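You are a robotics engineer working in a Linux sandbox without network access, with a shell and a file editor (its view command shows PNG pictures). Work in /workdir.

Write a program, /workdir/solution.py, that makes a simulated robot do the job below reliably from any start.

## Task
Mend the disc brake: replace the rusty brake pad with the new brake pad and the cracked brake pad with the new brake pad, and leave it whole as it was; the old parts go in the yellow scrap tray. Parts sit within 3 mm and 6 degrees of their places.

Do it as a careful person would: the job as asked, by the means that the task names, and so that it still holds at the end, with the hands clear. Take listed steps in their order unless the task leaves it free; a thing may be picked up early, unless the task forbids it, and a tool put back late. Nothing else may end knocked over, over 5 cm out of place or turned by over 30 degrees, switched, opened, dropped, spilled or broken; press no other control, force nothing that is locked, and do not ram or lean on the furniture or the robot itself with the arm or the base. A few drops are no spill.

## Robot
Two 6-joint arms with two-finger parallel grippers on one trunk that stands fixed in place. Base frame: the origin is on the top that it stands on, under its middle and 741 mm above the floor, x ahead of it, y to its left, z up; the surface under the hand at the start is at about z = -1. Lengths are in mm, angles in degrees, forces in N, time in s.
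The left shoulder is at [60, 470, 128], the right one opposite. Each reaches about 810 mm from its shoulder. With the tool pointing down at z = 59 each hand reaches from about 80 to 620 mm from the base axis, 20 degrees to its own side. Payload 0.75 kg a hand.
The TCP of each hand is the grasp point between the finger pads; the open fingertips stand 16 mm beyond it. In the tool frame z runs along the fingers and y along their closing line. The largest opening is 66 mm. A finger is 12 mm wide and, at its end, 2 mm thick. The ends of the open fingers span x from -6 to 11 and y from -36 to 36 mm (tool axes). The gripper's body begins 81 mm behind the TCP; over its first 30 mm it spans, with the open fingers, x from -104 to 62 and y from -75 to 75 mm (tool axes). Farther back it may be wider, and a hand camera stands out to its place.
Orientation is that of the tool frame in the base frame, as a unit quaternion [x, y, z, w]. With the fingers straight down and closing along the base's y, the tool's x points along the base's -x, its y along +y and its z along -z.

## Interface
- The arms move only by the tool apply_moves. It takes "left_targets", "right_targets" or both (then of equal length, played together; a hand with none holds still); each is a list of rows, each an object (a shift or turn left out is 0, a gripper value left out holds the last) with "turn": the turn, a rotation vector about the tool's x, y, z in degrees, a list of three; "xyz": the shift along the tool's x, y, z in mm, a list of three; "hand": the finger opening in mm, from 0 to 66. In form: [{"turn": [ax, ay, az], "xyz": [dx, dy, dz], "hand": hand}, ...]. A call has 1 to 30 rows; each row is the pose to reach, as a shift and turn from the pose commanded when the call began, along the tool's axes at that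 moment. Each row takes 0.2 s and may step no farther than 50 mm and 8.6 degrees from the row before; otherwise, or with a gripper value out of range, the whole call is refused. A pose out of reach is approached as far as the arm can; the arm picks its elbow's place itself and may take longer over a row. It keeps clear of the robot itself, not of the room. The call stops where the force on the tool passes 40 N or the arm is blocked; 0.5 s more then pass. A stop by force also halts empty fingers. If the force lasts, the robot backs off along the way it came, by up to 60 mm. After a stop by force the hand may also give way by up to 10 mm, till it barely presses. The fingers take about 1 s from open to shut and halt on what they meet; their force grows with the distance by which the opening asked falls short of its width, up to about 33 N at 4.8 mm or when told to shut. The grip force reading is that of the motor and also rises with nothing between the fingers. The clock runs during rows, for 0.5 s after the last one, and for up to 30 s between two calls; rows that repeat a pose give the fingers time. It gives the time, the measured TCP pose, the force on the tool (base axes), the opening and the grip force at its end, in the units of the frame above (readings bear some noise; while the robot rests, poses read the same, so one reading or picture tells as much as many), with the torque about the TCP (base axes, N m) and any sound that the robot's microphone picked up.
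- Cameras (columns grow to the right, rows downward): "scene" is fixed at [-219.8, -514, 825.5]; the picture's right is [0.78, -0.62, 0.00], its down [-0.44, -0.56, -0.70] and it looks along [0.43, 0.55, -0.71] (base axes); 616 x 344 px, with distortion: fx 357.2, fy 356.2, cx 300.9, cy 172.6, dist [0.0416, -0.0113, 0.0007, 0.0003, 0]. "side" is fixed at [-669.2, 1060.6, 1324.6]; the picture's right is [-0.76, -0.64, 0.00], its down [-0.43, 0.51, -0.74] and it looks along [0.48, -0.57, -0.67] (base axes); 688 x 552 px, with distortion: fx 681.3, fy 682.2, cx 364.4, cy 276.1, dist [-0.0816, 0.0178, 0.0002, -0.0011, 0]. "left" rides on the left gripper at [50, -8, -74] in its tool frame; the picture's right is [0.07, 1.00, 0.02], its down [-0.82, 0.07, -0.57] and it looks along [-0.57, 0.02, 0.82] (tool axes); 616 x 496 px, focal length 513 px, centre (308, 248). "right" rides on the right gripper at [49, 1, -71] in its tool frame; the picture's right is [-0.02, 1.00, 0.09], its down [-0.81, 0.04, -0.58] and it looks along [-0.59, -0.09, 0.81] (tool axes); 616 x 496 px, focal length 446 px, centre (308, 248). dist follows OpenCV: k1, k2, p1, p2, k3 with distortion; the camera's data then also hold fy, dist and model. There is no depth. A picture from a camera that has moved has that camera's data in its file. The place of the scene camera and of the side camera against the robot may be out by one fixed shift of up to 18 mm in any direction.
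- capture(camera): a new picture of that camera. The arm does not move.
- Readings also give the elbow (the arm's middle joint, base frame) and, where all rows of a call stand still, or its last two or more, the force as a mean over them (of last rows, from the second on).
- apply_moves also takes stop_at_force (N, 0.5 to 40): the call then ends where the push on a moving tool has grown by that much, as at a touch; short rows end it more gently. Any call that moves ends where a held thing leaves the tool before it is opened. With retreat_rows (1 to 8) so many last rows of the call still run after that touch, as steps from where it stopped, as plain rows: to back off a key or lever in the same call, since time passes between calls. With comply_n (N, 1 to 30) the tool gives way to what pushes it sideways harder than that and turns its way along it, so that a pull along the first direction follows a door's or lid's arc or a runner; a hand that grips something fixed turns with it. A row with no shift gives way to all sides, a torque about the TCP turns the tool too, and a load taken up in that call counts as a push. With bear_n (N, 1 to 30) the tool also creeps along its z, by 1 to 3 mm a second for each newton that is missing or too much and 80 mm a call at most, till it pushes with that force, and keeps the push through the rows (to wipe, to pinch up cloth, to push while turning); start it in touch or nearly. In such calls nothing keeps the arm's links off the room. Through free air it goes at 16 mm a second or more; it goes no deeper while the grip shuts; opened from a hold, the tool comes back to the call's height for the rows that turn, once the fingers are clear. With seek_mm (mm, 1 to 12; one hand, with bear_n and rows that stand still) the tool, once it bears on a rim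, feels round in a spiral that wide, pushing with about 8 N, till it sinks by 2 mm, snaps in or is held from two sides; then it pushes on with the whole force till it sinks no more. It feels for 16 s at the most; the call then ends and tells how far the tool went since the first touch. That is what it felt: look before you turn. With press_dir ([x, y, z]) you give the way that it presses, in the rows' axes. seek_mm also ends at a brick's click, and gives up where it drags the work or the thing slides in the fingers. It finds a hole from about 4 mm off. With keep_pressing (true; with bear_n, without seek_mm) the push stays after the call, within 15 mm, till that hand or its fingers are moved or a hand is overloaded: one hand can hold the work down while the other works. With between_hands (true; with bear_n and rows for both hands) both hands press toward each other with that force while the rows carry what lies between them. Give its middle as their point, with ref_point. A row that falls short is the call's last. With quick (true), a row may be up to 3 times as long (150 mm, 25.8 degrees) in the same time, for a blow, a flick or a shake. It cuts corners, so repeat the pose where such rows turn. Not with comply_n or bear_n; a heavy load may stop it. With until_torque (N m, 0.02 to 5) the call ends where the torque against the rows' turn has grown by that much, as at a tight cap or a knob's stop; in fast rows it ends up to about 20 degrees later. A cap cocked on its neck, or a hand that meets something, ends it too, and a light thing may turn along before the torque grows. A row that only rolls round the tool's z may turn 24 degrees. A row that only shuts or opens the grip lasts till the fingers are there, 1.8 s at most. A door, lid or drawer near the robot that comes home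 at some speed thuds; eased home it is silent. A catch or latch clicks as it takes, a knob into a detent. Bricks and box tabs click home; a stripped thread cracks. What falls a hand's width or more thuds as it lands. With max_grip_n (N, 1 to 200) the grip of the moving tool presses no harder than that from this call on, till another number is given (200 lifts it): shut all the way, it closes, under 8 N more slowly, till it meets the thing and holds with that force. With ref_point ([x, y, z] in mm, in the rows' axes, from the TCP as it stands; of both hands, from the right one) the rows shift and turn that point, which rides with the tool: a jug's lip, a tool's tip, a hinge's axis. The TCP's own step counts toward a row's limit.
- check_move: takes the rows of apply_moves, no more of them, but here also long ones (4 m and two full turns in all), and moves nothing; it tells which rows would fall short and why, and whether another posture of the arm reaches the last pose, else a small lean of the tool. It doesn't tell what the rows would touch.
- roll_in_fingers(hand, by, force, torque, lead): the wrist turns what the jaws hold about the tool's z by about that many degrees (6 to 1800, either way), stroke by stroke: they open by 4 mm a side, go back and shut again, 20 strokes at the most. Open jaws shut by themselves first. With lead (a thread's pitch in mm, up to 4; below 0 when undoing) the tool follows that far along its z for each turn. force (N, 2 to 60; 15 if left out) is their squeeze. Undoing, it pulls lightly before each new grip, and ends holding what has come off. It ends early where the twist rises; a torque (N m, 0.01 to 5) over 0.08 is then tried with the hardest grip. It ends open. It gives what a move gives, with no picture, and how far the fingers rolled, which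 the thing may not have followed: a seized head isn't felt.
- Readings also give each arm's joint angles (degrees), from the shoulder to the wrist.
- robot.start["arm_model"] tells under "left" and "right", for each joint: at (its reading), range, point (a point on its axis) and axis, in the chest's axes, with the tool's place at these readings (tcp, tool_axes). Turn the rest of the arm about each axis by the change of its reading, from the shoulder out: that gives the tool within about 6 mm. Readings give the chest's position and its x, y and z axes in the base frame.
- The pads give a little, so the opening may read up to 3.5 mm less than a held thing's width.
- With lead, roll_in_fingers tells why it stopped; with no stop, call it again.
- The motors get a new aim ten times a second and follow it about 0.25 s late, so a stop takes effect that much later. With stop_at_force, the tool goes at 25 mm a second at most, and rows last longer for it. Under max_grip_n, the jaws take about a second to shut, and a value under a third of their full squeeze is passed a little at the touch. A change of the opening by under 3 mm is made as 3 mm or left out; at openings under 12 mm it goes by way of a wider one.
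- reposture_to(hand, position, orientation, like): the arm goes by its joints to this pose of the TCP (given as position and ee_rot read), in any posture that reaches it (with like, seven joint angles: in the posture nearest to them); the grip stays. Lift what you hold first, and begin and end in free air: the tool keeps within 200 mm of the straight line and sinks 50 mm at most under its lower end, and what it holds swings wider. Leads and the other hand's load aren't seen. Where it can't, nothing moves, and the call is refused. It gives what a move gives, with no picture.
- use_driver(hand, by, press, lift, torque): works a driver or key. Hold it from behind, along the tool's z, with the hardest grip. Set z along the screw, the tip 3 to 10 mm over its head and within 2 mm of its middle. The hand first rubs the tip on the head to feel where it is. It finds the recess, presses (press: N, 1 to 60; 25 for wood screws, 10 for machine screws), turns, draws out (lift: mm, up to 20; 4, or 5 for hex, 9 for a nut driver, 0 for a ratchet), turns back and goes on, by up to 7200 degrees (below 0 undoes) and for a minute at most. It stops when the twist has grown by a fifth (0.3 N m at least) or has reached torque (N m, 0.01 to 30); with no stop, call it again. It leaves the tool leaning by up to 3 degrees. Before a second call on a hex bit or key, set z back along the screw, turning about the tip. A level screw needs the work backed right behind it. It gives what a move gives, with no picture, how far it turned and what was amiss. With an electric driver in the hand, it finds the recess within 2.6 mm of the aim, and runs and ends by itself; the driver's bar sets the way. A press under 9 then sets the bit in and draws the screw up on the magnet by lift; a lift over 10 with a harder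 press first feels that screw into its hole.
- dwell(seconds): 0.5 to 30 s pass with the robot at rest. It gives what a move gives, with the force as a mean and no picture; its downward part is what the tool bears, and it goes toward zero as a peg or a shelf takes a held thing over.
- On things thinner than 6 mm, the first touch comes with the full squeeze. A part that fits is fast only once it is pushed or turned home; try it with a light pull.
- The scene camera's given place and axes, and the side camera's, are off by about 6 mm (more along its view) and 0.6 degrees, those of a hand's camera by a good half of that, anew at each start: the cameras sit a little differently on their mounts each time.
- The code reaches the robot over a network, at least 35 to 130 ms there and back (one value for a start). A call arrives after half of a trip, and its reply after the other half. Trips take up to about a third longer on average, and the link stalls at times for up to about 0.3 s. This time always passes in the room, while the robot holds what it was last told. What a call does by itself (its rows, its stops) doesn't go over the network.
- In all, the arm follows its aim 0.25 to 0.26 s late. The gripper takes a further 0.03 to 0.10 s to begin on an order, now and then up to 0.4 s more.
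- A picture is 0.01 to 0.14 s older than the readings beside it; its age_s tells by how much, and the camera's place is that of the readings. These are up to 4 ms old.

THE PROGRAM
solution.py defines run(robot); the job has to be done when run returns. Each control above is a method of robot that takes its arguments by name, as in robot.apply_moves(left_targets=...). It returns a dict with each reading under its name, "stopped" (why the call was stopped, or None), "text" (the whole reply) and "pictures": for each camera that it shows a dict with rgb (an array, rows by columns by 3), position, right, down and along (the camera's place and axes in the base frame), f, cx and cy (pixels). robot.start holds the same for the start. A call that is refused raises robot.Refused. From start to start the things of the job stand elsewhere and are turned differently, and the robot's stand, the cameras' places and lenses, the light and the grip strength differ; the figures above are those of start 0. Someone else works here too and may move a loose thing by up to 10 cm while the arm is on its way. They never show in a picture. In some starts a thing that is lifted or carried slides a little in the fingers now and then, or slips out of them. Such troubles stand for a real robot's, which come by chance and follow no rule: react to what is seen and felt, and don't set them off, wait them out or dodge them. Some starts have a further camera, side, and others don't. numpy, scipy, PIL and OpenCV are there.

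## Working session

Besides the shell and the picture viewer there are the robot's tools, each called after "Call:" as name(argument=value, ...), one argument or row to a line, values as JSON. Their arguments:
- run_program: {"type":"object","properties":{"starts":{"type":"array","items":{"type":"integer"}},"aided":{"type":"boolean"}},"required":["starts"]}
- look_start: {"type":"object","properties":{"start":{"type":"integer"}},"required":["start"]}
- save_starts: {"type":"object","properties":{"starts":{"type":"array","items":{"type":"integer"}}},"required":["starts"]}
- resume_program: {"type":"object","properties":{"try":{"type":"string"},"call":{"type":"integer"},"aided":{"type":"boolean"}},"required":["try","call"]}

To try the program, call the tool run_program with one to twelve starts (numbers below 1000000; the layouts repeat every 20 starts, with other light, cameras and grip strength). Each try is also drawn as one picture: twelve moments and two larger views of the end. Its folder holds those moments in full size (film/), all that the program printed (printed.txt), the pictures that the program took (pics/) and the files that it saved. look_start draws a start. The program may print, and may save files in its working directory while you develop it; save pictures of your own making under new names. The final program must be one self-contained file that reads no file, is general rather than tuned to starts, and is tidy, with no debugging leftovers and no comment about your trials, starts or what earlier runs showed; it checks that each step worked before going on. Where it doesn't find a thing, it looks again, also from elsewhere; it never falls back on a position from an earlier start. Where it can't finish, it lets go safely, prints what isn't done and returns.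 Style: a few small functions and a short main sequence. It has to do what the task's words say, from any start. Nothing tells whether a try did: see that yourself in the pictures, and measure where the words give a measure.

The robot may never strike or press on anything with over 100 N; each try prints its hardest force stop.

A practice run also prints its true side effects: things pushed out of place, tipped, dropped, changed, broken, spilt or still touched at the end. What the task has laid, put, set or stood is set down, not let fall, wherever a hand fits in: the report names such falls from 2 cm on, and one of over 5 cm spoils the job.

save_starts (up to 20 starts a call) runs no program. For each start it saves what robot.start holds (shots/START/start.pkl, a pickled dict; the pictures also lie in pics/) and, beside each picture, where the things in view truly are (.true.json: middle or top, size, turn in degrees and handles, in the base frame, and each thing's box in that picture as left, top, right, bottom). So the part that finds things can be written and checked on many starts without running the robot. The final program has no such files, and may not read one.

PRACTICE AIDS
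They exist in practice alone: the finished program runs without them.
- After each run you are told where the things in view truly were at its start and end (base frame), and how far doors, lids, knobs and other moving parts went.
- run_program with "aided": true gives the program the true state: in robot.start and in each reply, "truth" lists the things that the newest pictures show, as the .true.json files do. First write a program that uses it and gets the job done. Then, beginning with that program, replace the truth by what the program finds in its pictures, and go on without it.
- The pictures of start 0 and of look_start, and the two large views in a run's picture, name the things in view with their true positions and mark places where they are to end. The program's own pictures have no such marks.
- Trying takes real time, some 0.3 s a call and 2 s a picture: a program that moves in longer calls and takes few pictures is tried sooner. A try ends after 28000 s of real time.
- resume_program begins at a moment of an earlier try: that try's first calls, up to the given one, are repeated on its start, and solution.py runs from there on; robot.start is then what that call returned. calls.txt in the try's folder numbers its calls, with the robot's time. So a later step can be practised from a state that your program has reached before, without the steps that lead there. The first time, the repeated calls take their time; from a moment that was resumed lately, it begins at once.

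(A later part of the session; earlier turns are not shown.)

```bash
cd /workdir; grep -v '^right go' runs/003_start7/printed.txt | cut -c1-700; python3 - <<'EOF'
import pickle,numpy as np
np.set_printoptions(precision=1,suppress=True,linewidth=170)
L=pickle.load(open('runs/003_start7/log.pkl','rb'))
for l in L:
    if l['tag'] in('ax1','ax2','dwell','view'): print(l['tag'],l['cp'],l['p'],'q',l['q'],'e',l['q']-l['qc'],l['F'])
EOF
```

```text
{'stopped': None, 'text': 'right hand would fall short: row 1 (row 1: the arm is stretched; short by 219.0 mm and 0.0 degrees; no clear posture reaches the last pose from here)', 'right hand would fall short': 'row 1 (row 1: the arm is stretched; short by 219.0 mm and 0.0 degrees; no clear posture reaches the last pose from here)', 'truth': [{'name': 'new brake pad', 'centre': [160.0, -284.0, 54.0], 'size': [54.0, 14.0, 95.0], 'yaw': -92.0, 'tilt': 0, 'foot_top_z': [7.0, 102.0]}, {'name': 'new brake pad', 'centre': [218.0, -286.0, 54.0], 'size': [54.0, 14.0, 95.0], 'yaw': -92.0, 'tilt': 0, 'foot_top_z': [7.0, 102.0]}, {'name': 'pad pin', 'centre': [209.0, -26.0, 145.0], 'size': [14.0, 16.0, 
view [210.  -25.7 232. ] [208.2 -27.3 230.5] q [71.6 23.  57.5 -0.3 99.9 73. ] e [ 0.3 -0.3  0.8 -0.3 -0.1 -0.3] [-2.  -5.7 -2.8]
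view [213.2 -18.7 232. ] [210.9 -19.6 230.8] q [ 71.6  25.4  53.7  -0.4 101.5 117.6] e [ 0.3  0.   0.2 -0.4  0.3 -0.7] [-0.9 -5.6 -2. ]
view [150.  -23.6 182. ] [150.7 -21.7 174. ] q [ 94.8  21.2  80.3 -39.8  86.6 102.4] e [-0.1  1.4 -0.5 -0.   0.3  0.4] [-0.4  5.8  0.8]
view [168.8 -73.7 192. ] [168.1 -72.5 190. ] q [ 86.1  -5.1 110.4 -30.7  52.3  57.2] e [ 0.6  0.7 -0.2 -1.1  0.5  1. ] [-0.8  5.2  0.9]
view [ 216.9 -115.9  162. ] [ 216.5 -115.   166.8] q [ 55.  -13.4 128.2  44.3  32.8 -64.5] e [ 0.5 -0.6 -0.4 -1.4 -0.2  1.3] [-0.5  0.6  1.5]
view [260.9 -69.9 202. ] [261.4 -72.8 202.5] q [ 50.3  12.5  83.6  30.   81.  -86.3] e [-0.3 -0.4  0.4 -0.1  0.1  0.2] [-3.  -4.5 -1.7]
view [240.  -26.7 222. ] [241.  -27.6 221.4] q [  67.7   25.6   55.1   -0.1   99.7 -109.8] e [-0.2  0.2 -0.3 -0.1  0.4  0.3] [-2.1 -6.8 -3.8]
view [220.7  -6.  222. ] [222.9  -7.2 220.7] q [ 70.8  29.2  49.3  -0.5 102.  -17.5] e [-0.1  0.3 -0.3 -0.5  0.5 -0.4] [-2.  -6.9 -3.9]
view [219.7 -36.  232. ] [219.9 -30.9 224.9] q [ 68.1  12.3  75.7   4.5  79.  -20.2] e [ 0.5  1.7 -1.1 -0.8  0.5  0.7] [1.8 6.5 0.9]
ax1 [219.7 -34.  232. ] [217.9 -34.9 229.1] q [ 68.   11.1  76.7   4.8  78.8 -20.6] e [ 0.3  0.1  0.4 -0.5  0.2  0.1] [-1.5 -3.6 -2.3]
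ax1 [219.7 -32.  232. ] [218.2 -34.  230.8] q [ 68.   11.2  76.2   4.8  79.  -20.6] e [ 0.2 -0.2  0.4 -0.4  0.3  0. ] [-2.  -5.  -2.7]
ax1 [219.7 -30.  232. ] [218.6 -33.  230.5] q [ 68.   11.5  75.9   4.8  79.1 -20.6] e [ 0.1 -0.3  0.6 -0.4  0.2 -0.1] [-1.8 -5.2 -2.4]
ax1 [219.7 -28.  232. ] [219.3 -31.  229.5] q [ 68.   11.9  75.5   4.8  79.1 -20.6] e [ 0.  -0.3  0.8 -0.4  0.1 -0.2] [-2.7 -4.9 -2.5]
ax1 [219.7 -26.  232. ] [220.4 -28.8 230. ] q [ 68.   12.4  74.7   4.8  79.3 -20.6] e [-0.1 -0.2  0.5 -0.4  0.1 -0.3] [-2.  -6.  -2.8]
ax1 [219.7 -24.  232. ] [220.9 -27.3 230.4] q [ 68.   12.7  74.2   4.8  79.5 -20.5] e [-0.2 -0.3  0.6 -0.3  0.2 -0.4] [-1.5 -6.  -2.5]
ax1 [219.7 -22.  232. ] [220.8 -25.4 231.2] q [ 68.1  13.1  73.5   4.8  79.8 -20.3] e [-0.2 -0.2  0.4 -0.3  0.3 -0.3] [-2.  -5.6 -3.3]
ax1 [219.7 -20.  232. ] [220.9 -23.  230.7] q [ 68.2  13.6  72.9   4.8  79.9 -20.2] e [-0.2 -0.1  0.4 -0.3  0.3 -0.3] [-1.4 -5.  -2.8]
ax1 [219.7 -22.  232. ] [220.6 -23.1 230.7] q [ 68.3  13.6  72.9   4.7  79.9 -20.2] e [ 0.   0.3 -0.2 -0.4  0.4 -0.2] [-0.8 -0.7 -0.1]
ax1 [219.7 -24.  232. ] [220.6 -23.1 230.7] q [ 68.3  13.6  72.9   4.7  79.9 -20.2] e [ 0.1  0.6 -0.7 -0.4  0.6 -0.1] [ 0.1  0.  -0.3]
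ax1 [219.7 -26.  232. ] [220.4 -23.4 229.3] q [ 68.3  13.6  73.2   4.7  79.8 -20.2] e [ 0.2  1.  -1.  -0.5  0.6  0.1] [1.3 4.  1.1]
ax1 [219.7 -28.  232. ] [220.1 -25.  226. ] q [ 68.3  13.5  73.8   4.7  79.7 -20.2] e [ 0.3  1.3 -0.9 -0.5  0.7  0.2] [2.1 5.8 2.4]
ax1 [219.7 -30.  232. ] [219.2 -27.1 226.2] q [ 68.3  13.1  74.4   4.7  79.5 -20.3] e [ 0.4  1.3 -0.9 -0.5  0.6  0.2] [2.  6.1 2.2]
ax1 [219.7 -32.  232. ] [218.7 -28.2 225.3] q [ 68.2  12.8  75.    4.7  79.3 -20.4] e [ 0.4  1.4 -0.8 -0.5  0.6  0.2] [2.  6.9 2.7]
ax1 [219.7 -34.  232. ] [219.3 -30.3 224.6] q [ 68.1  12.4  75.6   4.8  79.  -20.6] e [ 0.4  1.4 -0.7 -0.5  0.4  0.1] [2.5 5.8 1.5]
ax1 [219.7 -36.  232. ] [218.6 -32.2 225.4] q [ 68.1  12.   76.    4.8  79.  -20.6] e [ 0.5  1.4 -0.8 -0.5  0.5  0.3] [1.1 6.2 1.5]
ax1 [219.7 -38.  232. ] [219.6 -33.9 226.1] q [ 67.8  11.7  76.3   4.8  79.  -20.8] e [ 0.3  1.4 -1.1 -0.5  0.7  0.2] [2.  6.1 1.3]
ax1 [219.7 -40.  232. ] [218.9 -36.8 227.2] q [ 67.8  11.1  77.    4.8  78.8 -20.8] e [ 0.4  1.2 -0.9 -0.5  0.6  0.3] [2.1 5.7 2.5]
ax1 [219.7 -42.  232. ] [218.8 -39.2 226.8] q [ 67.7  10.7  77.6   4.9  78.7 -21. ] e [ 0.5  1.2 -0.8 -0.5  0.6  0.2] [2.4 6.8 2.2]
ax1 [219.7 -44.  232. ] [219.6 -40.9 226.9] q [ 67.5  10.4  78.    4.9  78.6 -21.2] e [ 0.4  1.3 -0.9 -0.5  0.6  0.1] [2.4 6.9 2.3]
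ax1 [219.7 -40.  232. ] [219.5 -41.1 227. ] q [ 67.5  10.3  78.1   4.9  78.6 -21.2] e [ 0.1  0.4  0.2 -0.4  0.4 -0.1] [-0.5 -1.7 -2. ]
ax1 [219.7 -36.  232. ] [220.7 -38.8 230.7] q [ 67.5  10.5  77.2   4.9  78.7 -21.2] e [-0.1 -0.1  0.4 -0.4  0.2 -0.3] [-1.6 -4.4 -2.8]
ax2 [219.7 -36.  234. ] [220.6 -38.6 231.5] q [ 67.5  10.6  77.    4.9  78.9 -21.2] e [-0.1 -0.1  0.6 -0.4  0.  -0.4] [-1.4 -5.7 -2.9]
ax2 [219.7 -36.  236. ] [220.6 -38.2 233.4] q [ 67.5  10.6  76.5   4.9  79.3 -21.1] e [-0.1 -0.1  0.5 -0.4  0.1 -0.3] [-2.4 -5.6 -2.9]
ax2 [219.7 -36.  238. ] [220.9 -37.9 236.1] q [ 67.5  10.7  75.9   4.9  79.9 -21.1] e [-0.1 -0.   0.3 -0.4  0.3 -0.4] [-2.3 -4.9 -1.3]
ax2 [219.7 -36.  240. ] [220.8 -38.3 237.7] q [ 67.5  10.7  75.5   4.9  80.3 -21. ] e [-0.1 -0.   0.3 -0.4  0.3 -0.3] [-1.3 -4.6 -3. ]
ax2 [219.7 -36.  242. ] [220.4 -38.7 238.6] q [ 67.5  10.7  75.3   4.9  80.6 -21. ] e [-0.1 -0.1  0.5 -0.4  0.2 -0.3] [-1.8 -5.2 -2.8]
ax2 [219.7 -36.  244. ] [220.7 -38.2 242.3] q [ 67.5  10.8  74.6   4.9  81.1 -21. ] e [-0.1 -0.   0.3 -0.4  0.3 -0.4] [-2.3 -5.  -1.6]
ax2 [219.7 -36.  246. ] [220.5 -38.1 244. ] q [ 67.5  10.8  74.2   4.9  81.4 -21. ] e [-0.1 -0.   0.3 -0.3  0.2 -0.4] [-2.1 -4.9 -2.2]
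ax2 [219.7 -36.  248. ] [220.7 -37.6 245.4] q [ 67.5  10.9  73.7   4.9  81.7 -20.9] e [-0.1  0.   0.2 -0.3  0.1 -0.3] [-1.7 -4.4 -3. ]
ax2 [219.7 -36.  246. ] [220.8 -37.4 245.5] q [ 67.5  10.9  73.7   4.9  81.7 -20.9] e [-0.1  0.1 -0.2 -0.3  0.5 -0.3] [-0.2 -1.  -0.2]
ax2 [219.7 -36.  244. ] [221.6 -36.2 246. ] q [ 67.5  10.9  73.7   4.9  81.3 -20.9] e [-0.1  0.1 -0.6 -0.4  0.5 -0.3] [1.2 1.5 2.2]
ax2 [219.7 -36.  242. ] [221.3 -36.3 243.6] q [ 67.5  10.9  74.2   4.9  80.9 -20.9] e [-0.1  0.1 -0.6 -0.4  0.5 -0.2] [0.9 1.  1.8]
ax2 [219.7 -36.  240. ] [221.3 -36.4 241.3] q [ 67.5  10.9  74.6   4.9  80.6 -20.9] e [-0.1  0.2 -0.6 -0.4  0.6 -0.2] [1.  2.3 2.3]
ax2 [219.7 -36.  238. ] [221.5 -36.4 238.7] q [ 67.5  10.9  75.1   4.9  80.1 -20.9] e [-0.1  0.2 -0.5 -0.4  0.5 -0.2] [1.8 1.7 3.3]
ax2 [219.7 -36.  236. ] [221.7 -35.9 237.7] q [ 67.5  10.9  75.3   4.9  79.8 -20.9] e [-0.1  0.2 -0.7 -0.4  0.6 -0.1] [1.5 1.3 2.6]
ax2 [219.7 -36.  234. ] [221.5 -36.3 235.1] q [ 67.5  10.9  75.8   4.9  79.5 -20.9] e [-0.1  0.2 -0.6 -0.4  0.6 -0.1] [1.1 2.4 2.1]
ax2 [219.7 -36.  232. ] [221.5 -36.3 233.6] q [ 67.5  10.9  76.1   4.9  79.2 -20.9] e [-0.1  0.3 -0.7 -0.4  0.7 -0. ] [1.4 2.  2.1]
ax2 [219.7 -36.  230. ] [221.7 -36.2 231.9] q [ 67.5  10.9  76.4   4.9  78.8 -20.9] e [-0.1  0.3 -0.9 -0.4  0.7 -0. ] [1.6 0.8 2.6]
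ax2 [219.7 -36.  228. ] [221.9 -35.9 228.9] q [ 67.5  10.9  77.    4.9  78.2 -20.9] e [-0.1  0.3 -0.7 -0.4  0.5  0. ] [1.7 2.4 2.1]
ax2 [219.7 -36.  226. ] [221.7 -36.3 226.2] q [ 67.5  10.9  77.5   4.9  77.8 -20.9] e [-0.1  0.3 -0.6 -0.4  0.5  0.1] [1.5 2.8 2.3]
ax2 [219.7 -36.  224. ] [221.9 -35.6 225.7] q [ 67.5  10.9  77.6   4.9  77.5 -20.8] e [-0.1  0.3 -0.8 -0.4  0.6  0.2] [0.6 2.1 2.5]
ax2 [219.7 -36.  228. ] [221.4 -37.3 225.3] q [ 67.5  10.9  77.6   4.9  78.1 -20.9] e [-0.1  0.3 -0.1 -0.4  0.4  0. ] [-1.5 -5.  -1.8]
ax2 [219.7 -36.  232. ] [221.2 -37.3 229.5] q [ 67.5  10.9  76.9   4.9  78.8 -20.9] e [-0.1  0.3  0.1 -0.4  0.3 -0. ] [-1.8 -4.6 -1.5]
dwell [219.7 -36.  232. ] [221.1 -37.3 229.5] q [ 67.5  10.9  76.8   4.9  78.9 -20.9] e [-0.1  0.3 -0.  -0.4  0.4 -0. ] [-1.5 -3.5 -3. ]
dwell [219.7 -36.  232. ] [221.2 -37.3 229.5] q [ 67.5  10.9  76.8   4.9  78.9 -20.9] e [-0.1  0.3 -0.  -0.4  0.4 -0. ] [-1.2 -4.1 -2.3]
dwell [219.7 -36.  232. ] [221.2 -37.3 229.5] q [ 67.5  10.9  76.8   4.9  78.9 -20.9] e [-0.1  0.3 -0.  -0.4  0.4 -0. ] [-1.1 -4.5 -2.2]
```

```bash
cd /workdir; cat > dev/util.py <<'EOF'
import numpy as np,cv2,pickle
np.set_printoptions(precision=2,suppress=True,linewidth=170)
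def tile(ims,out='pics/a.png',cols=3,k=1.0,gamma=.7,labels=None):
    ims=[cv2.resize((255*(i/255.)**gamma).astype(np.uint8),None,fx=k,fy=k,interpolation=cv2.INTER_AREA if k<1 else cv2.INTER_CUBIC) for i in ims]
    h=max(i.shape[0] for i in ims);w=max(i.shape[1] for i in ims)
    W=np.zeros((h*-(-len(ims)//cols),w*cols,3),np.uint8)
    for n,i in enumerate(ims):
        cv2.putText(i,str(labels[n] if labels else n),(3,13),0,.45,(255,255,0),1)
        W[n//cols*h:n//cols*h+i.shape[0],n%cols*w:n%cols*w+i.shape[1]]=i
    cv2.imwrite(out,W[...,::-1])
EOF
python3 - <<'EOF'
import sys;sys.path.insert(0,'dev')
from util import *
L=pickle.load(open('runs/003_start7/log.pkl','rb'))
V=[l['pic']['rgb'] for l in L if l['tag']=='view'];K=[l['pic']['rgb'] for l in L if l['tag']=='rack']
tile([V[2],V[3],V[4],K[0],K[1],K[2],K[4],K[5],K[7]])
EOF
```

```text
(no output)
```

View /workdir/pics/a.png

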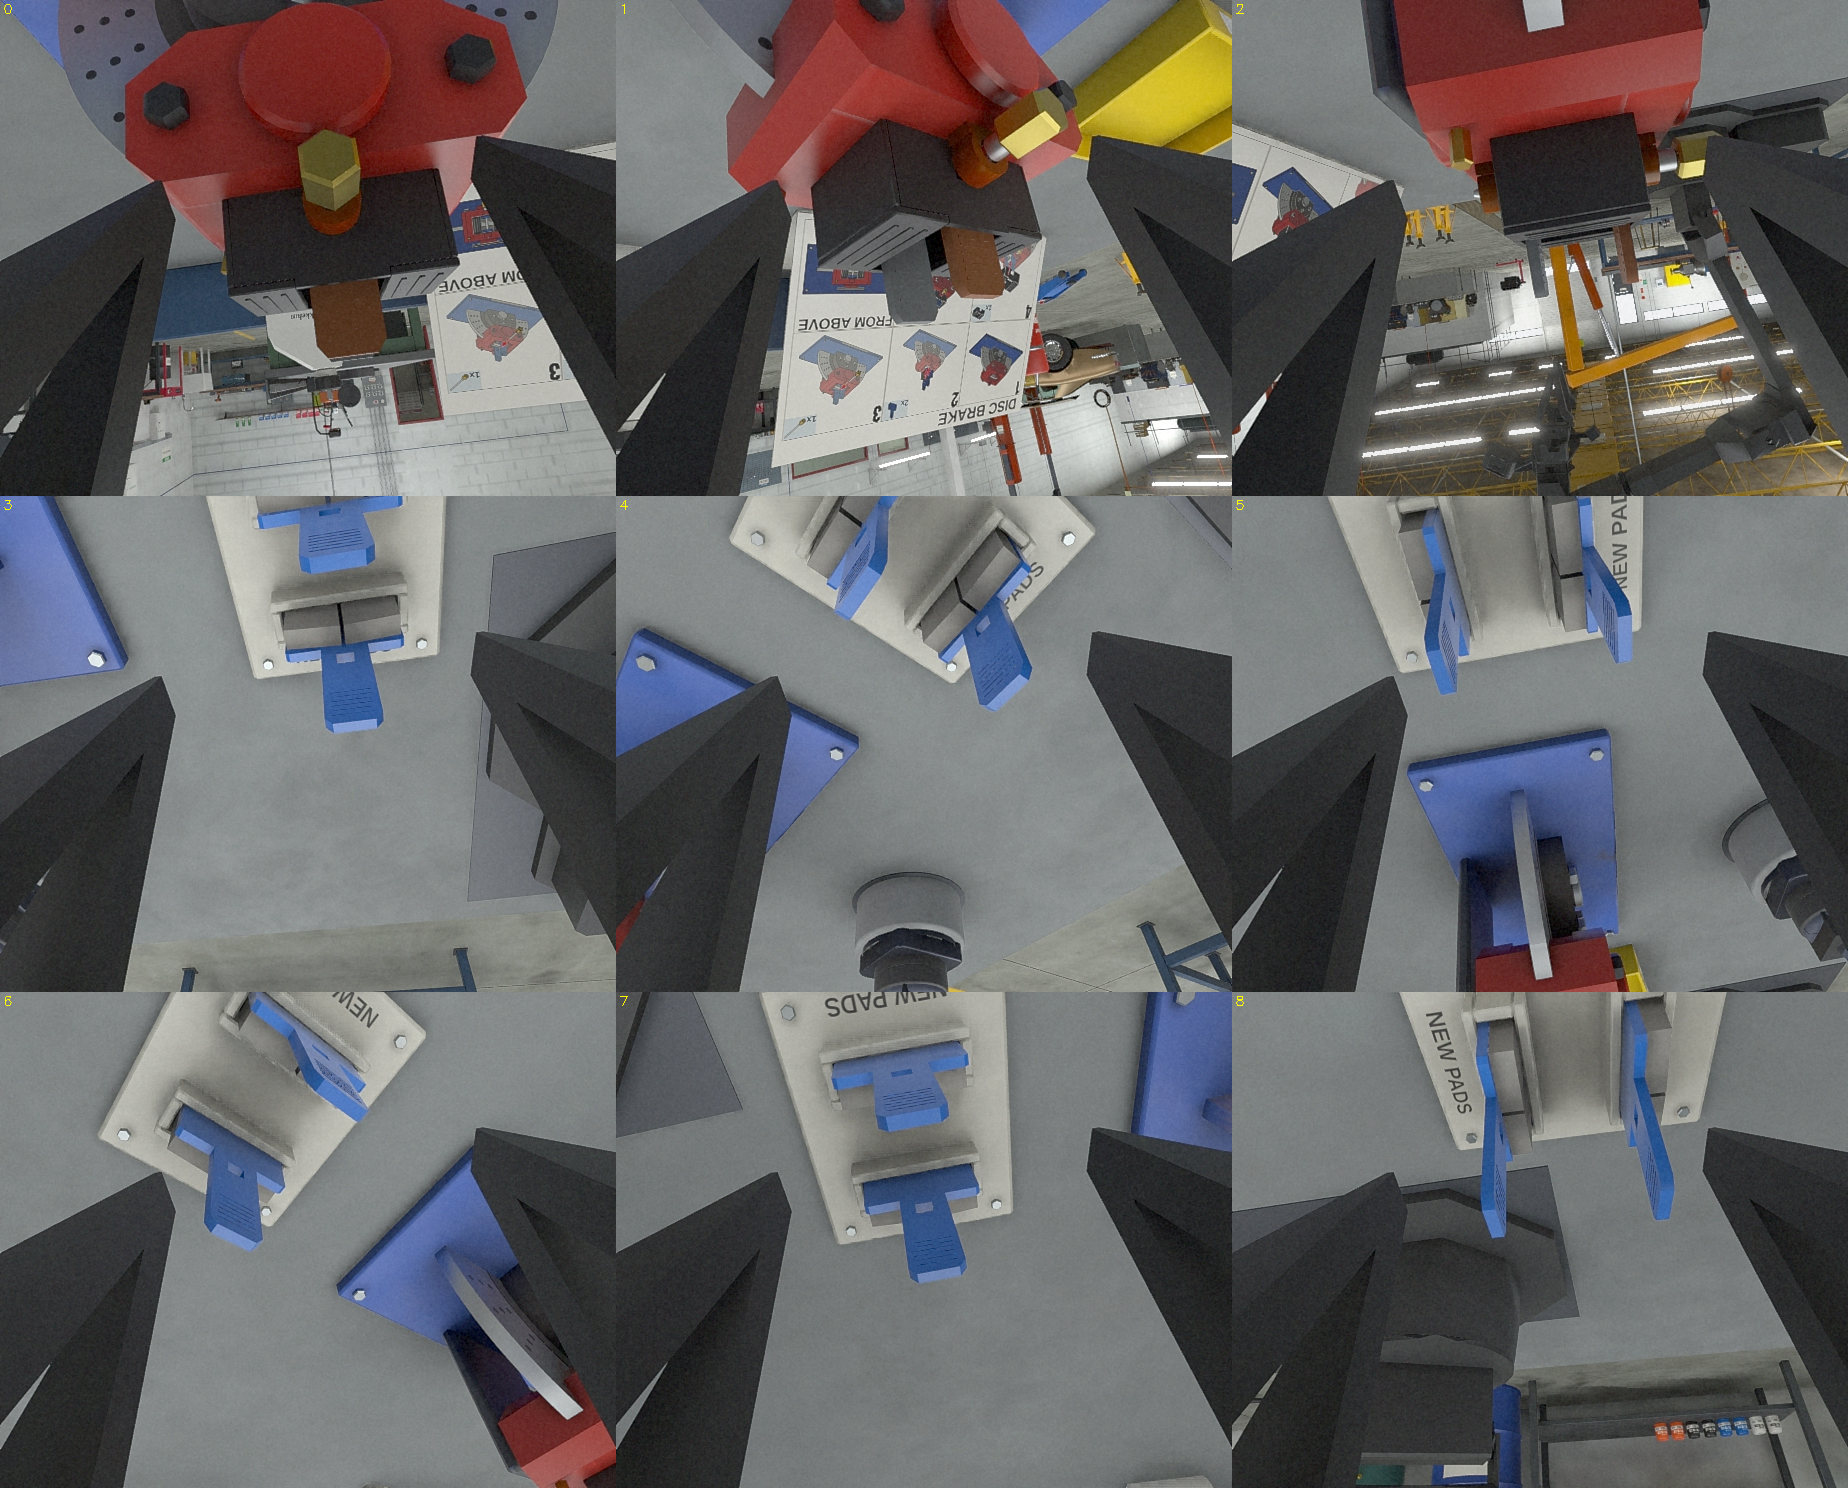

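```bash
cd /workdir; python3 - <<'EOF'
import sys;sys.path.insert(0,'dev')
from util import *
from scipy.spatial.transform import Rotation as Rot
from scipy.optimize import least_squares
d=pickle.load(open('shots/19/start.pkl','rb'));side='right'
R=Rot.from_quat(d[side+'_ee_rot']).as_matrix();c=d['pictures'][side]
C=R.T@(c['position']-d[side+'_position']);M=R.T@np.array([c['right'],c['down'],c['along']]).T
obs=[]
def add(w,ox,oy,s,dd):
    for k,v in dd.items(): obs.append((w,s,k,np.array([(v[0]-ox)/1.6-.5,(v[1]-oy)/1.6+139.5])))
add(66,986,0,-1,dict(A=(1321,103),O=(1313,102),B=(1332,163),i=(1201,568),o=(987,215),K=(1045,303),N=(1281,211)))
add(66,986,0,1,dict(A=(1797,91),O=(1807,90),B=(1784,154),i=(1971,567),o=(1971,135),N=(1853,202)))
add(19.6,0,570,-1,dict(A=(498,669),O=(489,669),B=(501,731),i=(448,1138),o=(160,858),K=(375,876),N=(479,781)))
add(19.6,0,570,1,dict(A=(638,665),O=(650,664),B=(634,727),i=(735,1138),o=(985,795),N=(670,775)))
add(0,986,570,-1,dict(O=(1547,666),o=(1265,858)));add(0,986,570,1,dict(O=(1558,666),o=(1938,857)))
def res(x,show=0):
    P=dict(zip('AOBKN',x[:15].reshape(5,3)));P['i']=np.r_[x[15:17],-25];P['o']=np.r_[x[17:19],-25];r=[]
    for w,s,k,uv in obs:
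        def pr(p):
            q=M.T@((p+[0,w/2,0])*[1,s,1]-C-[0,x[19],0]);return q[:2]/q[2]*c['f']+[307.5,247.5]
        if k in 'io':
            a,b=pr(P['B' if k=='i' else 'O']),pr(P[k]);t=(b-a)/np.linalg.norm(b-a);r.append(t[0]*(uv-a)[1]-t[1]*(uv-a)[0])
        else: r+=list(pr(P[k])-uv)
    if show: print(P,x[19],np.array(r))
    return r
s=least_squares(res,[6,0,16,6,2,16,-6,0,16,15,0,-30,0,0,5,-10,0,10,20,0]);res(s.x,1)
for v in [(1510,877),(1180,856),(1100,905),(1050,1000),(1032,1138)]:
    r=M@[((v[0]-986)/1.6-308)/c['f'],((v[1]-570)/1.6+140-248)/c['f'],1];print(C+r*(s.x[9]+3-C[0])/r[0])
EOF
```

```text
{'A': array([ 9.28, -0.06, 15.59]), 'O': array([ 9.77,  0.99, 14.9 ]), 'B': array([-0.66, -0.07, 15.59]), 'K': array([ 18.43,   6.14, -37.21]), 'N': array([ 2.71,  1.89, -2.07]), 'i': array([-13.1 ,   3.05, -25.  ]), 'o': array([ 19.01,  15.11, -25.  ])} -1.4578521725282372 [ 0.48 -0.79 -0.19 -0.71  0.28 -0.62 -1.13  2.19  0.    1.11  0.4  -0.55  0.16  0.7   0.42  0.51  0.1   0.86 -0.46  0.49  0.18  1.4   0.39 -0.35  1.06 -0.91  0.27 -0.79
 -0.56 -5.89 -0.   -1.08  0.17 -1.73  0.71  0.38 -1.38  0.22  0.51  0.48 -1.15 -2.8   0.4   0.79  0.28  0.06  2.89  2.46 -0.12  0.65]
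[ 21.43  -3.89 -40.84]
[ 21.43 -26.15 -38.72]
[ 21.43 -29.33 -43.35]
[ 21.43 -28.39 -50.46]
[ 21.43 -24.9  -57.79]
```

```bash
cd /workdir; cat > dev/p1_geom.py <<'EOF'
"""Mends a disc brake: cover off, pin out, old pads to the tray, new pads in, pin in, cover on.

Poses are 4 x 4 matrices, lengths mm, angles degrees. The brake's frame has its origin in the middle
of the caliper's top, x along the pin from head to tip, and z up.
"""
import cv2
import numpy as np
from scipy.spatial import ConvexHull
from scipy.spatial.transform import Rotation

inv, norm = np.linalg.inv, np.linalg.norm


# ---------------------------------------------------------------- poses

def pose(shift=(0, 0, 0), turn=(0, 0, 0)):
    T = np.eye(4)
    T[:3, :3] = Rotation.from_rotvec(np.array(turn, float), degrees=True).as_matrix()
    T[:3, 3] = shift
    return T


def at(x=0, y=0, z=0):
    return pose((x, y, z))


def rot(x=0, y=0, z=0):
    return pose(turn=(x, y, z))


def six(T):
    """Shift and rotation vector of a pose."""
    return np.r_[T[:3, 3], Rotation.from_matrix(T[:3, :3]).as_rotvec(degrees=True)]


def unsix(v):
    return pose(v[:3], v[3:])


def apply(T, points):
    return np.asarray(points, float) @ T[:3, :3].T + T[:3, 3]


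def unit(v):
    return v / np.maximum(norm(v, axis=-1, keepdims=True), 1e-9)


EOF
cat > dev/p2_shapes.py <<'EOF'
# ---------------------------------------------------------------- shapes

class Shape:
    """Convex solids with points along their edges. Blanks only hide things; lines are drawn on faces."""

    def __init__(self, solids, blanks=(), lines=(), scale=1.0, step=1.5):
        self.planes, corners, edges = [], [], []
        for k, solid in enumerate([*solids, *blanks]):
            hull = ConvexHull(np.array(solid, float) * scale)
            self.planes.append(np.unique(hull.equations.round(5), axis=0))
            if k < len(solids):
                for a, b in ((a, b) for a, near in enumerate(hull.neighbors) for b in near if a < b):
                    na, nb = hull.equations[[a, b], :3]
                    if na @ nb < 0.9999:
                        edges.append((*np.intersect1d(hull.simplices[a], hull.simplices[b]) + len(corners), na, nb))
                corners += list(hull.points)
        for line, normal in lines:
            edges += [(len(corners) + i, len(corners) + i + 1, normal, normal) for i in range(len(line) - 1)]
            corners += list(np.array(line, float) * scale)
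        self.corners = np.array(corners)
        rows = []
        for i, j, na, nb in edges:
            a, b = self.corners[i], self.corners[j]
            n = int(np.clip(round(norm(b - a) / step), 1, 45))
            rows += [np.r_[a + (b - a) * t, unit(b - a), na, nb, i, j, t] for t in (np.arange(n) + 0.5) / n]
        self.points, self.ways, self.na, self.nb, self.ijt = np.split(np.array(rows), 5, axis=1)
        bend = (self.na * self.nb).sum(1)
        self.sharp = (bend < 0.88) | (bend > 0.9999)

    def hides(self, eye, points):
        """Which of the points the solids hide from the eye."""
        hidden = np.zeros(len(points), bool)
        for planes in self.planes:
            height = planes[:, :3] @ eye + planes[:, 3]
            slope = (points - eye) @ planes[:, :3].T + 1e-9
            t = -height / slope
            hidden |= np.where(slope < 0, t, 0).max(1, initial=0) < np.where(slope > 0, t, 1).min(1, initial=1)
        return hidden

    def outline(self, eye):
        """Indices of the edge points that show from the eye."""
        to_eye = unit(eye - self.points)
        a, b = (self.na * to_eye).sum(1) > 0, (self.nb * to_eye).sum(1) > 0
        i = np.flatnonzero((a ^ b) | (a & b & self.sharp))
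        return i[~self.hides(eye, self.points[i] + 0.6 * to_eye[i] + 0.05 * (self.na[i] + self.nb[i]))]


def box(x, y, z):
    """Corners of a box; each span is a pair, or one number for a half width."""
    x, y, z = (s if np.ndim(s) else (-s, s) for s in (x, y, z))
    return [(a, b, c) for a in x for b in y for c in z]


def slab(x, half):
    """A prism along x, from the half of its (y, z) profile."""
    return [(a, s * y, z) for a in x for s in (-1, 1) for y, z in half]


def rod(x, radius, y=0.0, z=0.0, sides=20):
    """A prism or cone along x, with a corner on top."""
    angles = np.arange(sides) * 2 * np.pi / sides
    return [(a, y + r * np.sin(t), z + r * np.cos(t)) for a, r in zip(x, np.broadcast_to(radius, len(x))) for t in angles]


def square(x, y, z):
    """The outline of a level rectangle, as a line of a Shape."""
    return [(-x, -y, z), (x, -y, z), (x, y, z), (-x, y, z), (-x, -y, z)], (0, 0, 1)


D = dict(cx=40.6, ty=50.4, sy=60., sz=-9.9, ly=60., lz=-38., by=39., bz=-53., px=66.3, py=139., pz=-126.5, tz=-136.,
         dx=4., dr=110., dz=-126., pisx=46., pisr=19., pisz=-29., bx0=24.5, bx1=35., br=9.5, az=9.5, nx=31., ny=-48.5, nz=10.8,
         vx=23.6, vy=35.6, vz=33., wx=21., wy=14.7, h0=-60., h1=-43.6, hr=8.1, kr=4.3,
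         t0=15.1, t1=19.6, tw=10.6, tc=7.8, tt=55., tcz=51., pw=27., ps=3., pc=24., psz=0., lw=25., lt=0., lx=5.8, pb=-40.5,
         fa=9.3, fb=-.7, fo=1.2, fix=-13.1, fiy=3., fox=19., foy=15.1, boy=47.5, boz=-24., box=45., kx0=47., kx1=55., ky=45., kz=-20.)


def finger_shape(opening, grow=0.0):
    h = opening / 2
    tip = [(D['fa'] + grow, -grow, 16 + grow), (D['fa'] + grow, D['fo'] + grow, 16 + grow), (D['fb'] - grow, -grow, 16 + grow), (D['fb'] - grow, D['fo'] + grow, 16 + grow),
           (D['fix'] - grow, D['fiy'] - grow, -25), (D['fix'] - grow, D['foy'] + grow, -25), (D['fox'] + grow, D['fiy'] - grow, -25), (D['fox'] + grow, D['foy'] + grow, -25)]
    root = tip[4:] + box((-24, 21.5), (5, 30 + grow), (-42, -62))
    knee = box((10, 21.5 + grow), (5, 29 + grow), (-38 + grow, -60))

    def pair(points):
        return [(np.array(points) + [0, h, 0]) * [1, s, 1] for s in (-1, 1)]
    return Shape(pair(tip), pair(root) + pair(knee), step=0.7)


def caliper_shape(s):
    body = slab((-D['cx'], D['cx']), [(D['ty'], 0), (D['sy'], D['sz']), (D['ly'], D['lz']), (D['by'], D['bz'])])
    plate = box(D['px'], D['py'], (D['tz'], D['pz']))
    disc = slab((-D['dx'], D['dx']), [(D['dr'] * np.cos(t), D['dz'] + D['dr'] * np.sin(t)) for t in np.radians(np.arange(0, 90, 6))])
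    pistons = [rod((k * D['cx'], k * D['pisx']), D['pisr'], z=D['pisz'], sides=32) for k in (-1, 1)]
    bosses = [rod((k * D['bx0'], k * D['bx1']), D['br'], z=D['az']) for k in (-1, 1)]
    blanks = [rod((-D['box'], -D['cx']), 7, k * D['boy'], D['boz'], 8) for k in (-1, 1)]
    blanks += [box((D['kx0'], D['kx1']), D['ky'], (D['pz'], D['kz'])), box((27, 35), (-52.5, -44.5), (0, 11.5)), rod((-30, 0), 58, 0, -126, 12)]
    return Shape([body, plate, disc, *pistons, *bosses], blanks, scale=s)


def cover_shape(s):
    return Shape([box(D['vx'], D['vy'], (0, D['vz']))], lines=[square(D['wx'], D['wy'], D['vz'])], scale=s)


def pin_shape(s):
    return Shape([rod((D['h0'], D['h1']), D['hr'], z=D['az'], sides=6), rod((D['h1'], -D['bx1']), D['kr'], z=D['az'])], scale=s, step=0.7)


def pad_shape(s):
    x = (-D['t1'], -D['t0'])
    tab = slab(x, [(D['tw'], D['ps'] - 1), (D['tw'], D['tcz']), (D['tc'], D['tt'])])
    back = slab(x, [(D['pc'], D['ps']), (D['pw'], D['psz']), (D['pw'], D['pb'] + 3), (D['pc'], D['pb'])])
    lining = box((-D['t0'], -D['lx']), D['lw'], (D['pb'] + 2, D['lt']))
    return Shape([tab, back], [lining], scale=s, step=1.0)


EOF
cat > dev/p3_vision.py <<'EOF'
# ---------------------------------------------------------------- fitting shapes to pictures

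class View:
    """A picture, free of distortion, with its camera's pose in the base frame as it was read."""

    def __init__(self, picture):
        self.f, self.centre = picture["f"], np.array([picture["cx"] - 0.5, picture["cy"] - 0.5])
        self.rgb = np.ascontiguousarray(picture["rgb"], np.uint8)
        if "dist" in picture:
            lens = np.array([[self.f, 0, self.centre[0]], [0, self.f, self.centre[1]], [0, 0, 1]])
            given = lens * [1, picture.get("fy", self.f) / self.f, 1]
            self.rgb = cv2.undistort(self.rgb, given, np.array(picture["dist"], float), None, lens)
        self.pose = np.eye(4)
        self.pose[:3, :3] = Rotation.from_matrix(np.c_[picture["right"], picture["down"], picture["along"]]).as_matrix()
        self.pose[:3, 3] = picture["position"]
        self.size = np.array(self.rgb.shape[1::-1])
        self.smooth = np.sqrt(cv2.GaussianBlur(self.rgb.astype(np.float32), (0, 0), 0.8) + 8) * 16
        self.grain = 0.5 + float(np.median(norm(self.smooth[:, 2:] - self.smooth[:, :-2], axis=2))) / 2
        self.maps = {}

    def project(self, points):
        return points[..., :2] / np.maximum(points[..., 2:], 1) * self.f + self.centre

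    def rays(self, pixels):
        xy = (np.asarray(pixels, float) - self.centre) / self.f
        return np.concatenate([xy, np.ones_like(xy[..., :1])], axis=-1)

    def sample(self, pixels):
        return cv2.remap(self.smooth, pixels.astype(np.float32), None, cv2.INTER_LINEAR, borderMode=cv2.BORDER_REPLICATE)

    def outline(self, parts, X, screens=(), margin=-4):
        """The visible edge points of parts [(shape, pose)] of a body at X in the camera, and their directions."""
        found = []
        for k, (shape, T) in enumerate(parts):
            i = shape.outline(inv(X @ T)[:3, 3])
            points = apply(X @ T, shape.points[i])
            pixels = self.project(points)
            keep = (points[:, 2] > 15) & (pixels > -margin).all(1) & (pixels < self.size - 1 + margin).all(1)
            for other, Y in [(s, X @ U) for n, (s, U) in enumerate(parts) if n != k] + list(screens):
                keep[keep] = ~other.hides(inv(Y)[:3, 3], apply(inv(Y), points[keep] - 0.6 * unit(points[keep])))
            found.append(np.c_[apply(T, shape.points[i[keep]]), shape.ways[i[keep]] @ T[:3, :3].T, np.full(keep.sum(), k), i[keep]])
        found = np.vstack(found)
        self.ids = found[:, 6:].astype(int)
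        return found[:, :3], found[:, 3:6]

    def normals(self, points, ways):
        along = unit(self.project(points + 0.2 * ways) - self.project(points))
        return along[:, ::-1] * [1, -1]

    def crossings(self, pixels, normals, reach):
        """Where edges of the picture cross each normal, and how clear they are (0 to 1)."""
        t = np.arange(-reach - 2, reach + 3.0)
        line = pixels[:, None] + t[None, :, None] * normals[:, None]
        side = (normals[:, ::-1] * [1, -1])[:, None]
        a, b, c = (self.sample(line + k * side) for k in (-2, 0, 2))
        mean = (a + b + c) / 3
        g = norm(mean[:, 2:] - mean[:, :-2], axis=2) / 2
        lo, mid, hi = g[:, :-2], g[:, 1:-1], g[:, 2:]
        clear = np.maximum(mid - 0.8 * self.grain - norm(a - c, axis=2)[:, 2:-2] / 4, 0) * ((mid >= lo) & (mid > hi))
        return t[2:-2] + np.clip(0.5 * (hi - lo) / np.maximum(2 * mid - lo - hi, 1e-3), -1, 1), clear / (clear + 1.5 * self.grain)

    def edge_maps(self, cell):
        """For eight directions, how near each cell of the picture is to an edge of that direction."""
        if cell not in self.maps:
            soft = cv2.GaussianBlur(self.smooth, (0, 0), 0.9)
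            gy, gx = np.gradient(soft, axis=(0, 1))
            maps = []
            for t in np.arange(8) * np.pi / 8:
                g = norm(gx * np.cos(t) + gy * np.sin(t), axis=2) - 2 * norm(gy * np.cos(t) - gx * np.sin(t), axis=2)
                g = np.maximum(g - 0.3 * self.grain, 0).astype(np.float32)
                g = cv2.dilate(g / (g + 1.5 * self.grain), np.ones((cell | 1, cell | 1), np.uint8))
                maps.append(cv2.GaussianBlur(g, (0, 0), 0.6 * cell)[::cell, ::cell])
            self.maps[cell] = np.array(maps) - 0.7 * np.mean(maps, axis=0)
        return self.maps[cell]


class Fit:
    """The pose of a body in a camera, drawn from a guess onto the picture's edges.

    spread gives the guess's uncertainty along and about the axes of pivot (a pose in the camera).
    """

    def __init__(self, view, parts, guess, spread, pivot=None, screens=()):
        self.view, self.parts, self.screens = view, parts, screens
        self.pivot = guess if pivot is None else pivot
        self.body, self.spread = inv(self.pivot) @ guess, np.array(spread, float)
        self.change, self.score, self.share, self.count = np.zeros(6), -1e9, 0.0, 0

    def placed(self, change):
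        return self.pivot @ unsix(change * self.spread) @ self.body

    @property
    def pose(self):
        return self.placed(self.change)

    def slopes(self, change, points):
        pixels = self.view.project(apply(self.placed(change), points))
        moved = [self.view.project(apply(self.placed(change + 0.01 * e), points)) for e in np.eye(6)]
        return pixels, (np.stack(moved, axis=2) - pixels[..., None]) / 0.01

    def refine(self, change=None, widths=(5, 3, 2, 1.2, 0.8)):
        """Descends from one start, and keeps the result if it is the best so far."""
        change = self.change if change is None else change
        for k, width in enumerate(widths):
            X = self.placed(change)
            if k % 2 == 0:
                points, ways = self.view.outline(self.parts, X, self.screens)
            if len(points) < 12:
                return self
            normals = self.view.normals(apply(X, points), ways @ X[:3, :3].T)
            pixels, slopes = self.slopes(change, points)
            slopes = np.einsum("nc,nck->nk", normals, slopes)
            where, clear = self.view.crossings(pixels, normals, int(3 * width + 2))
            step = np.zeros(6)
            for _ in range(8):
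                pull = clear * np.exp(-0.5 * ((where - (slopes @ step)[:, None]) / width) ** 2)
                total = pull.sum(1) + 1e-9
                weight = pull.max(1) / (1 + width ** 2)
                self.firmness = slopes.T @ (slopes * weight[:, None]) + np.eye(6)
                step = np.linalg.solve(self.firmness, slopes.T @ (weight * (pull * where).sum(1) / total) - change)
            change = change + step
        score = (pull.max(1) - 0.12).sum() - 0.5 * change @ change
        if score > self.score:
            self.change, self.score, self.count = change, score, len(points)
            self.share = (pull.max(1) > 0.2).mean()
        return self

    def search(self, tries=12, starts=4, cell=3):
        """Slides the outlines of several likely poses over the picture, and refines the best matches."""
        maps = self.view.edge_maps(cell)
        rng, found = np.random.default_rng(0), []
        for k in range(tries):
            change = rng.normal(size=6) * (0.9 if k else 0)
            X = self.placed(change)
            points, ways = self.view.outline(self.parts, X, self.screens, margin=20)
            if len(points) < 12:
                continue
            count = len(points)
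            points, ways = points[::count // 250 + 1], ways[::count // 250 + 1]
            pixels, slopes = self.slopes(change, points)
            slope = slopes.mean(0)
            normals = self.view.normals(apply(X, points), ways @ X[:3, :3].T)
            turns = np.round(np.arctan2(normals[:, 1], normals[:, 0]) * 8 / np.pi).astype(int) % 8
            r = int(np.clip(2.5 * norm(slope, axis=1).max(), 6, 150) / cell)
            padded = np.pad(maps, ((0, 0), (2 * r + 1, 2 * r + 1), (2 * r + 1, 2 * r + 1)))
            cells = np.round((pixels - slope @ change) / cell).astype(int)
            cells = np.clip(cells, -r - 1, np.array(maps.shape[:0:-1]) + r) + r + 1
            match = sum(padded[t, v:v + 2 * r + 1, u:u + 2 * r + 1] for t, (u, v) in zip(turns, cells)) * count / len(points)
            for _ in range(2):
                v, u = np.unravel_index(match.argmax(), match.shape)
                best = change
                for _ in range(2):
                    now = self.view.project(apply(self.placed(best), points)).mean(0) - pixels.mean(0)
                    best = best + np.linalg.pinv(slope, 0.02) @ (np.array([u - r, v - r]) * cell - slope @ change - now)
                found.append((match[v, u] - 0.5 * best @ best, best))
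                match[max(v - 3, 0):v + 4, max(u - 3, 0):u + 5] = -1e9
        for _, change in sorted(found, key=lambda f: -f[0])[:starts]:
            self.refine(change, (7, 5, 3, 2, 1.2, 0.8) if cell > 2 else (3, 2, 1.2, 0.8))
        return self.refine()


EOF
cat >> dev/util.py <<'EOF'
import glob,os
def load(n=3):
    g={}
    for f in sorted(glob.glob('/workdir/dev/p[0-9]_*.py'))[:n]: exec(compile(open(f).read(),f,'exec'),g)
    return g
def draw(view,items,k=1,crop=None,gamma=1):
    im=(255*(view.rgb/255.)**gamma).astype(np.uint8)
    im=cv2.resize(im,None,fx=k,fy=k,interpolation=cv2.INTER_CUBIC)
    for n,(parts,X,scr) in enumerate(items):
        P,_=view.outline(parts,X,scr)
        for u,v in (view.project(P@X[:3,:3].T+X[:3,3])+.5)*k-.5:
            cv2.circle(im,(int(round(u)),int(round(v))),0 if k<1.9 else 1,[(0,255,0),(0,255,255),(255,255,0),(255,0,255)][n%4],-1)
    if crop: im=im[int(crop[1]*k):int(crop[3]*k),int(crop[0]*k):int(crop[2]*k)]
    return im
def mk(p,R):
    T=np.eye(4);T[:3,:3]=R;T[:3,3]=p;return T
def picfile(f):
    import json
    d=json.load(open(f[:-4]+'.json'));d['rgb']=cv2.imread(f)[...,::-1];return d
EOF
cat > dev/t1.py <<'EOF'
import sys,time;sys.path.insert(0,'dev')
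from util import *
globals().update(load())
L=pickle.load(open('runs/003_start7/log.pkl','rb'))
s=1.0
B=at(219.6,-26.4,135)@rot(z=-2)
parts=[(caliper_shape(s),at()),(cover_shape(s),at()),(pin_shape(s),at()),(pad_shape(s),at()),(pad_shape(s),rot(z=180))]
ims=[]
for l in L:
    if l['tag']!='view':continue
    v=View(l['pic']);H=inv(v.pose)@mk(l['p'],l['R']);t=time.time()
    ff=Fit(v,[(finger_shape(l['w']),at())],H,[3,3,3,.3,.3,.3],at()).search(1,2)
    scr=[(finger_shape(l['w'],1),ff.pose)]
    f=Fit(v,parts,inv(v.pose)@B,[7,7,7,2.5,2.5,2.5],H,scr).search()
    print(ff.change*ff.spread,round(ff.share,2),f.change*f.spread,round(f.share,2),f.count,round(time.time()-t,1))
    ims.append(draw(v,[(parts,f.pose,scr),(ff.parts,ff.pose,())]))
tile(ims)
EOF
python3 dev/t1.py
```

```text
[ 0.89  2.23  0.63  0.05  0.42 -0.28] 0.57 [-8.23  0.91  3.99  2.81 -3.76 -0.54] 0.7 1277 0.7
[ 0.51  2.59  0.07 -0.03  0.42 -0.18] 0.58 [-6.09  5.12  3.82 -0.61 -4.75 -0.39] 0.77 1218 0.6
[ 0.19  2.71  0.34 -0.1   0.57 -0.3 ] 0.55 [-10.27   5.9   -0.77  -0.04  -4.42  -1.84] 0.67 1113 0.6
[ 0.35  2.42  0.26  0.12  0.61 -0.48] 0.53 [-7.74  0.26  3.67  2.62 -1.96 -3.8 ] 0.71 1195 0.6
[ 0.84  2.42  0.52  0.07  0.43 -0.28] 0.46 [ 3.69  5.46  6.79 -0.84  3.04 -4.47] 0.78 825 0.6
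[ 0.48  2.62  0.29  0.17  0.45 -0.31] 0.49 [ 5.76  2.13  7.73 -1.53  4.54 -1.54] 0.78 821 0.6
[ 0.32  2.16  0.12  0.18  0.5  -0.39] 0.57 [ 3.98  1.26  4.02 -2.95  3.61 -0.63] 0.76 1076 0.6
[ 0.82  2.68  0.45  0.15  0.39 -0.28] 0.55 [-1.57 -5.03  3.62  3.62  2.72 -0.39] 0.72 679 0.5
[ 0.8   2.11  0.55  0.18  0.55 -0.35] 0.54 [ 0.71 -4.55  5.59  3.1   2.98 -1.9 ] 0.76 602 0.6
```

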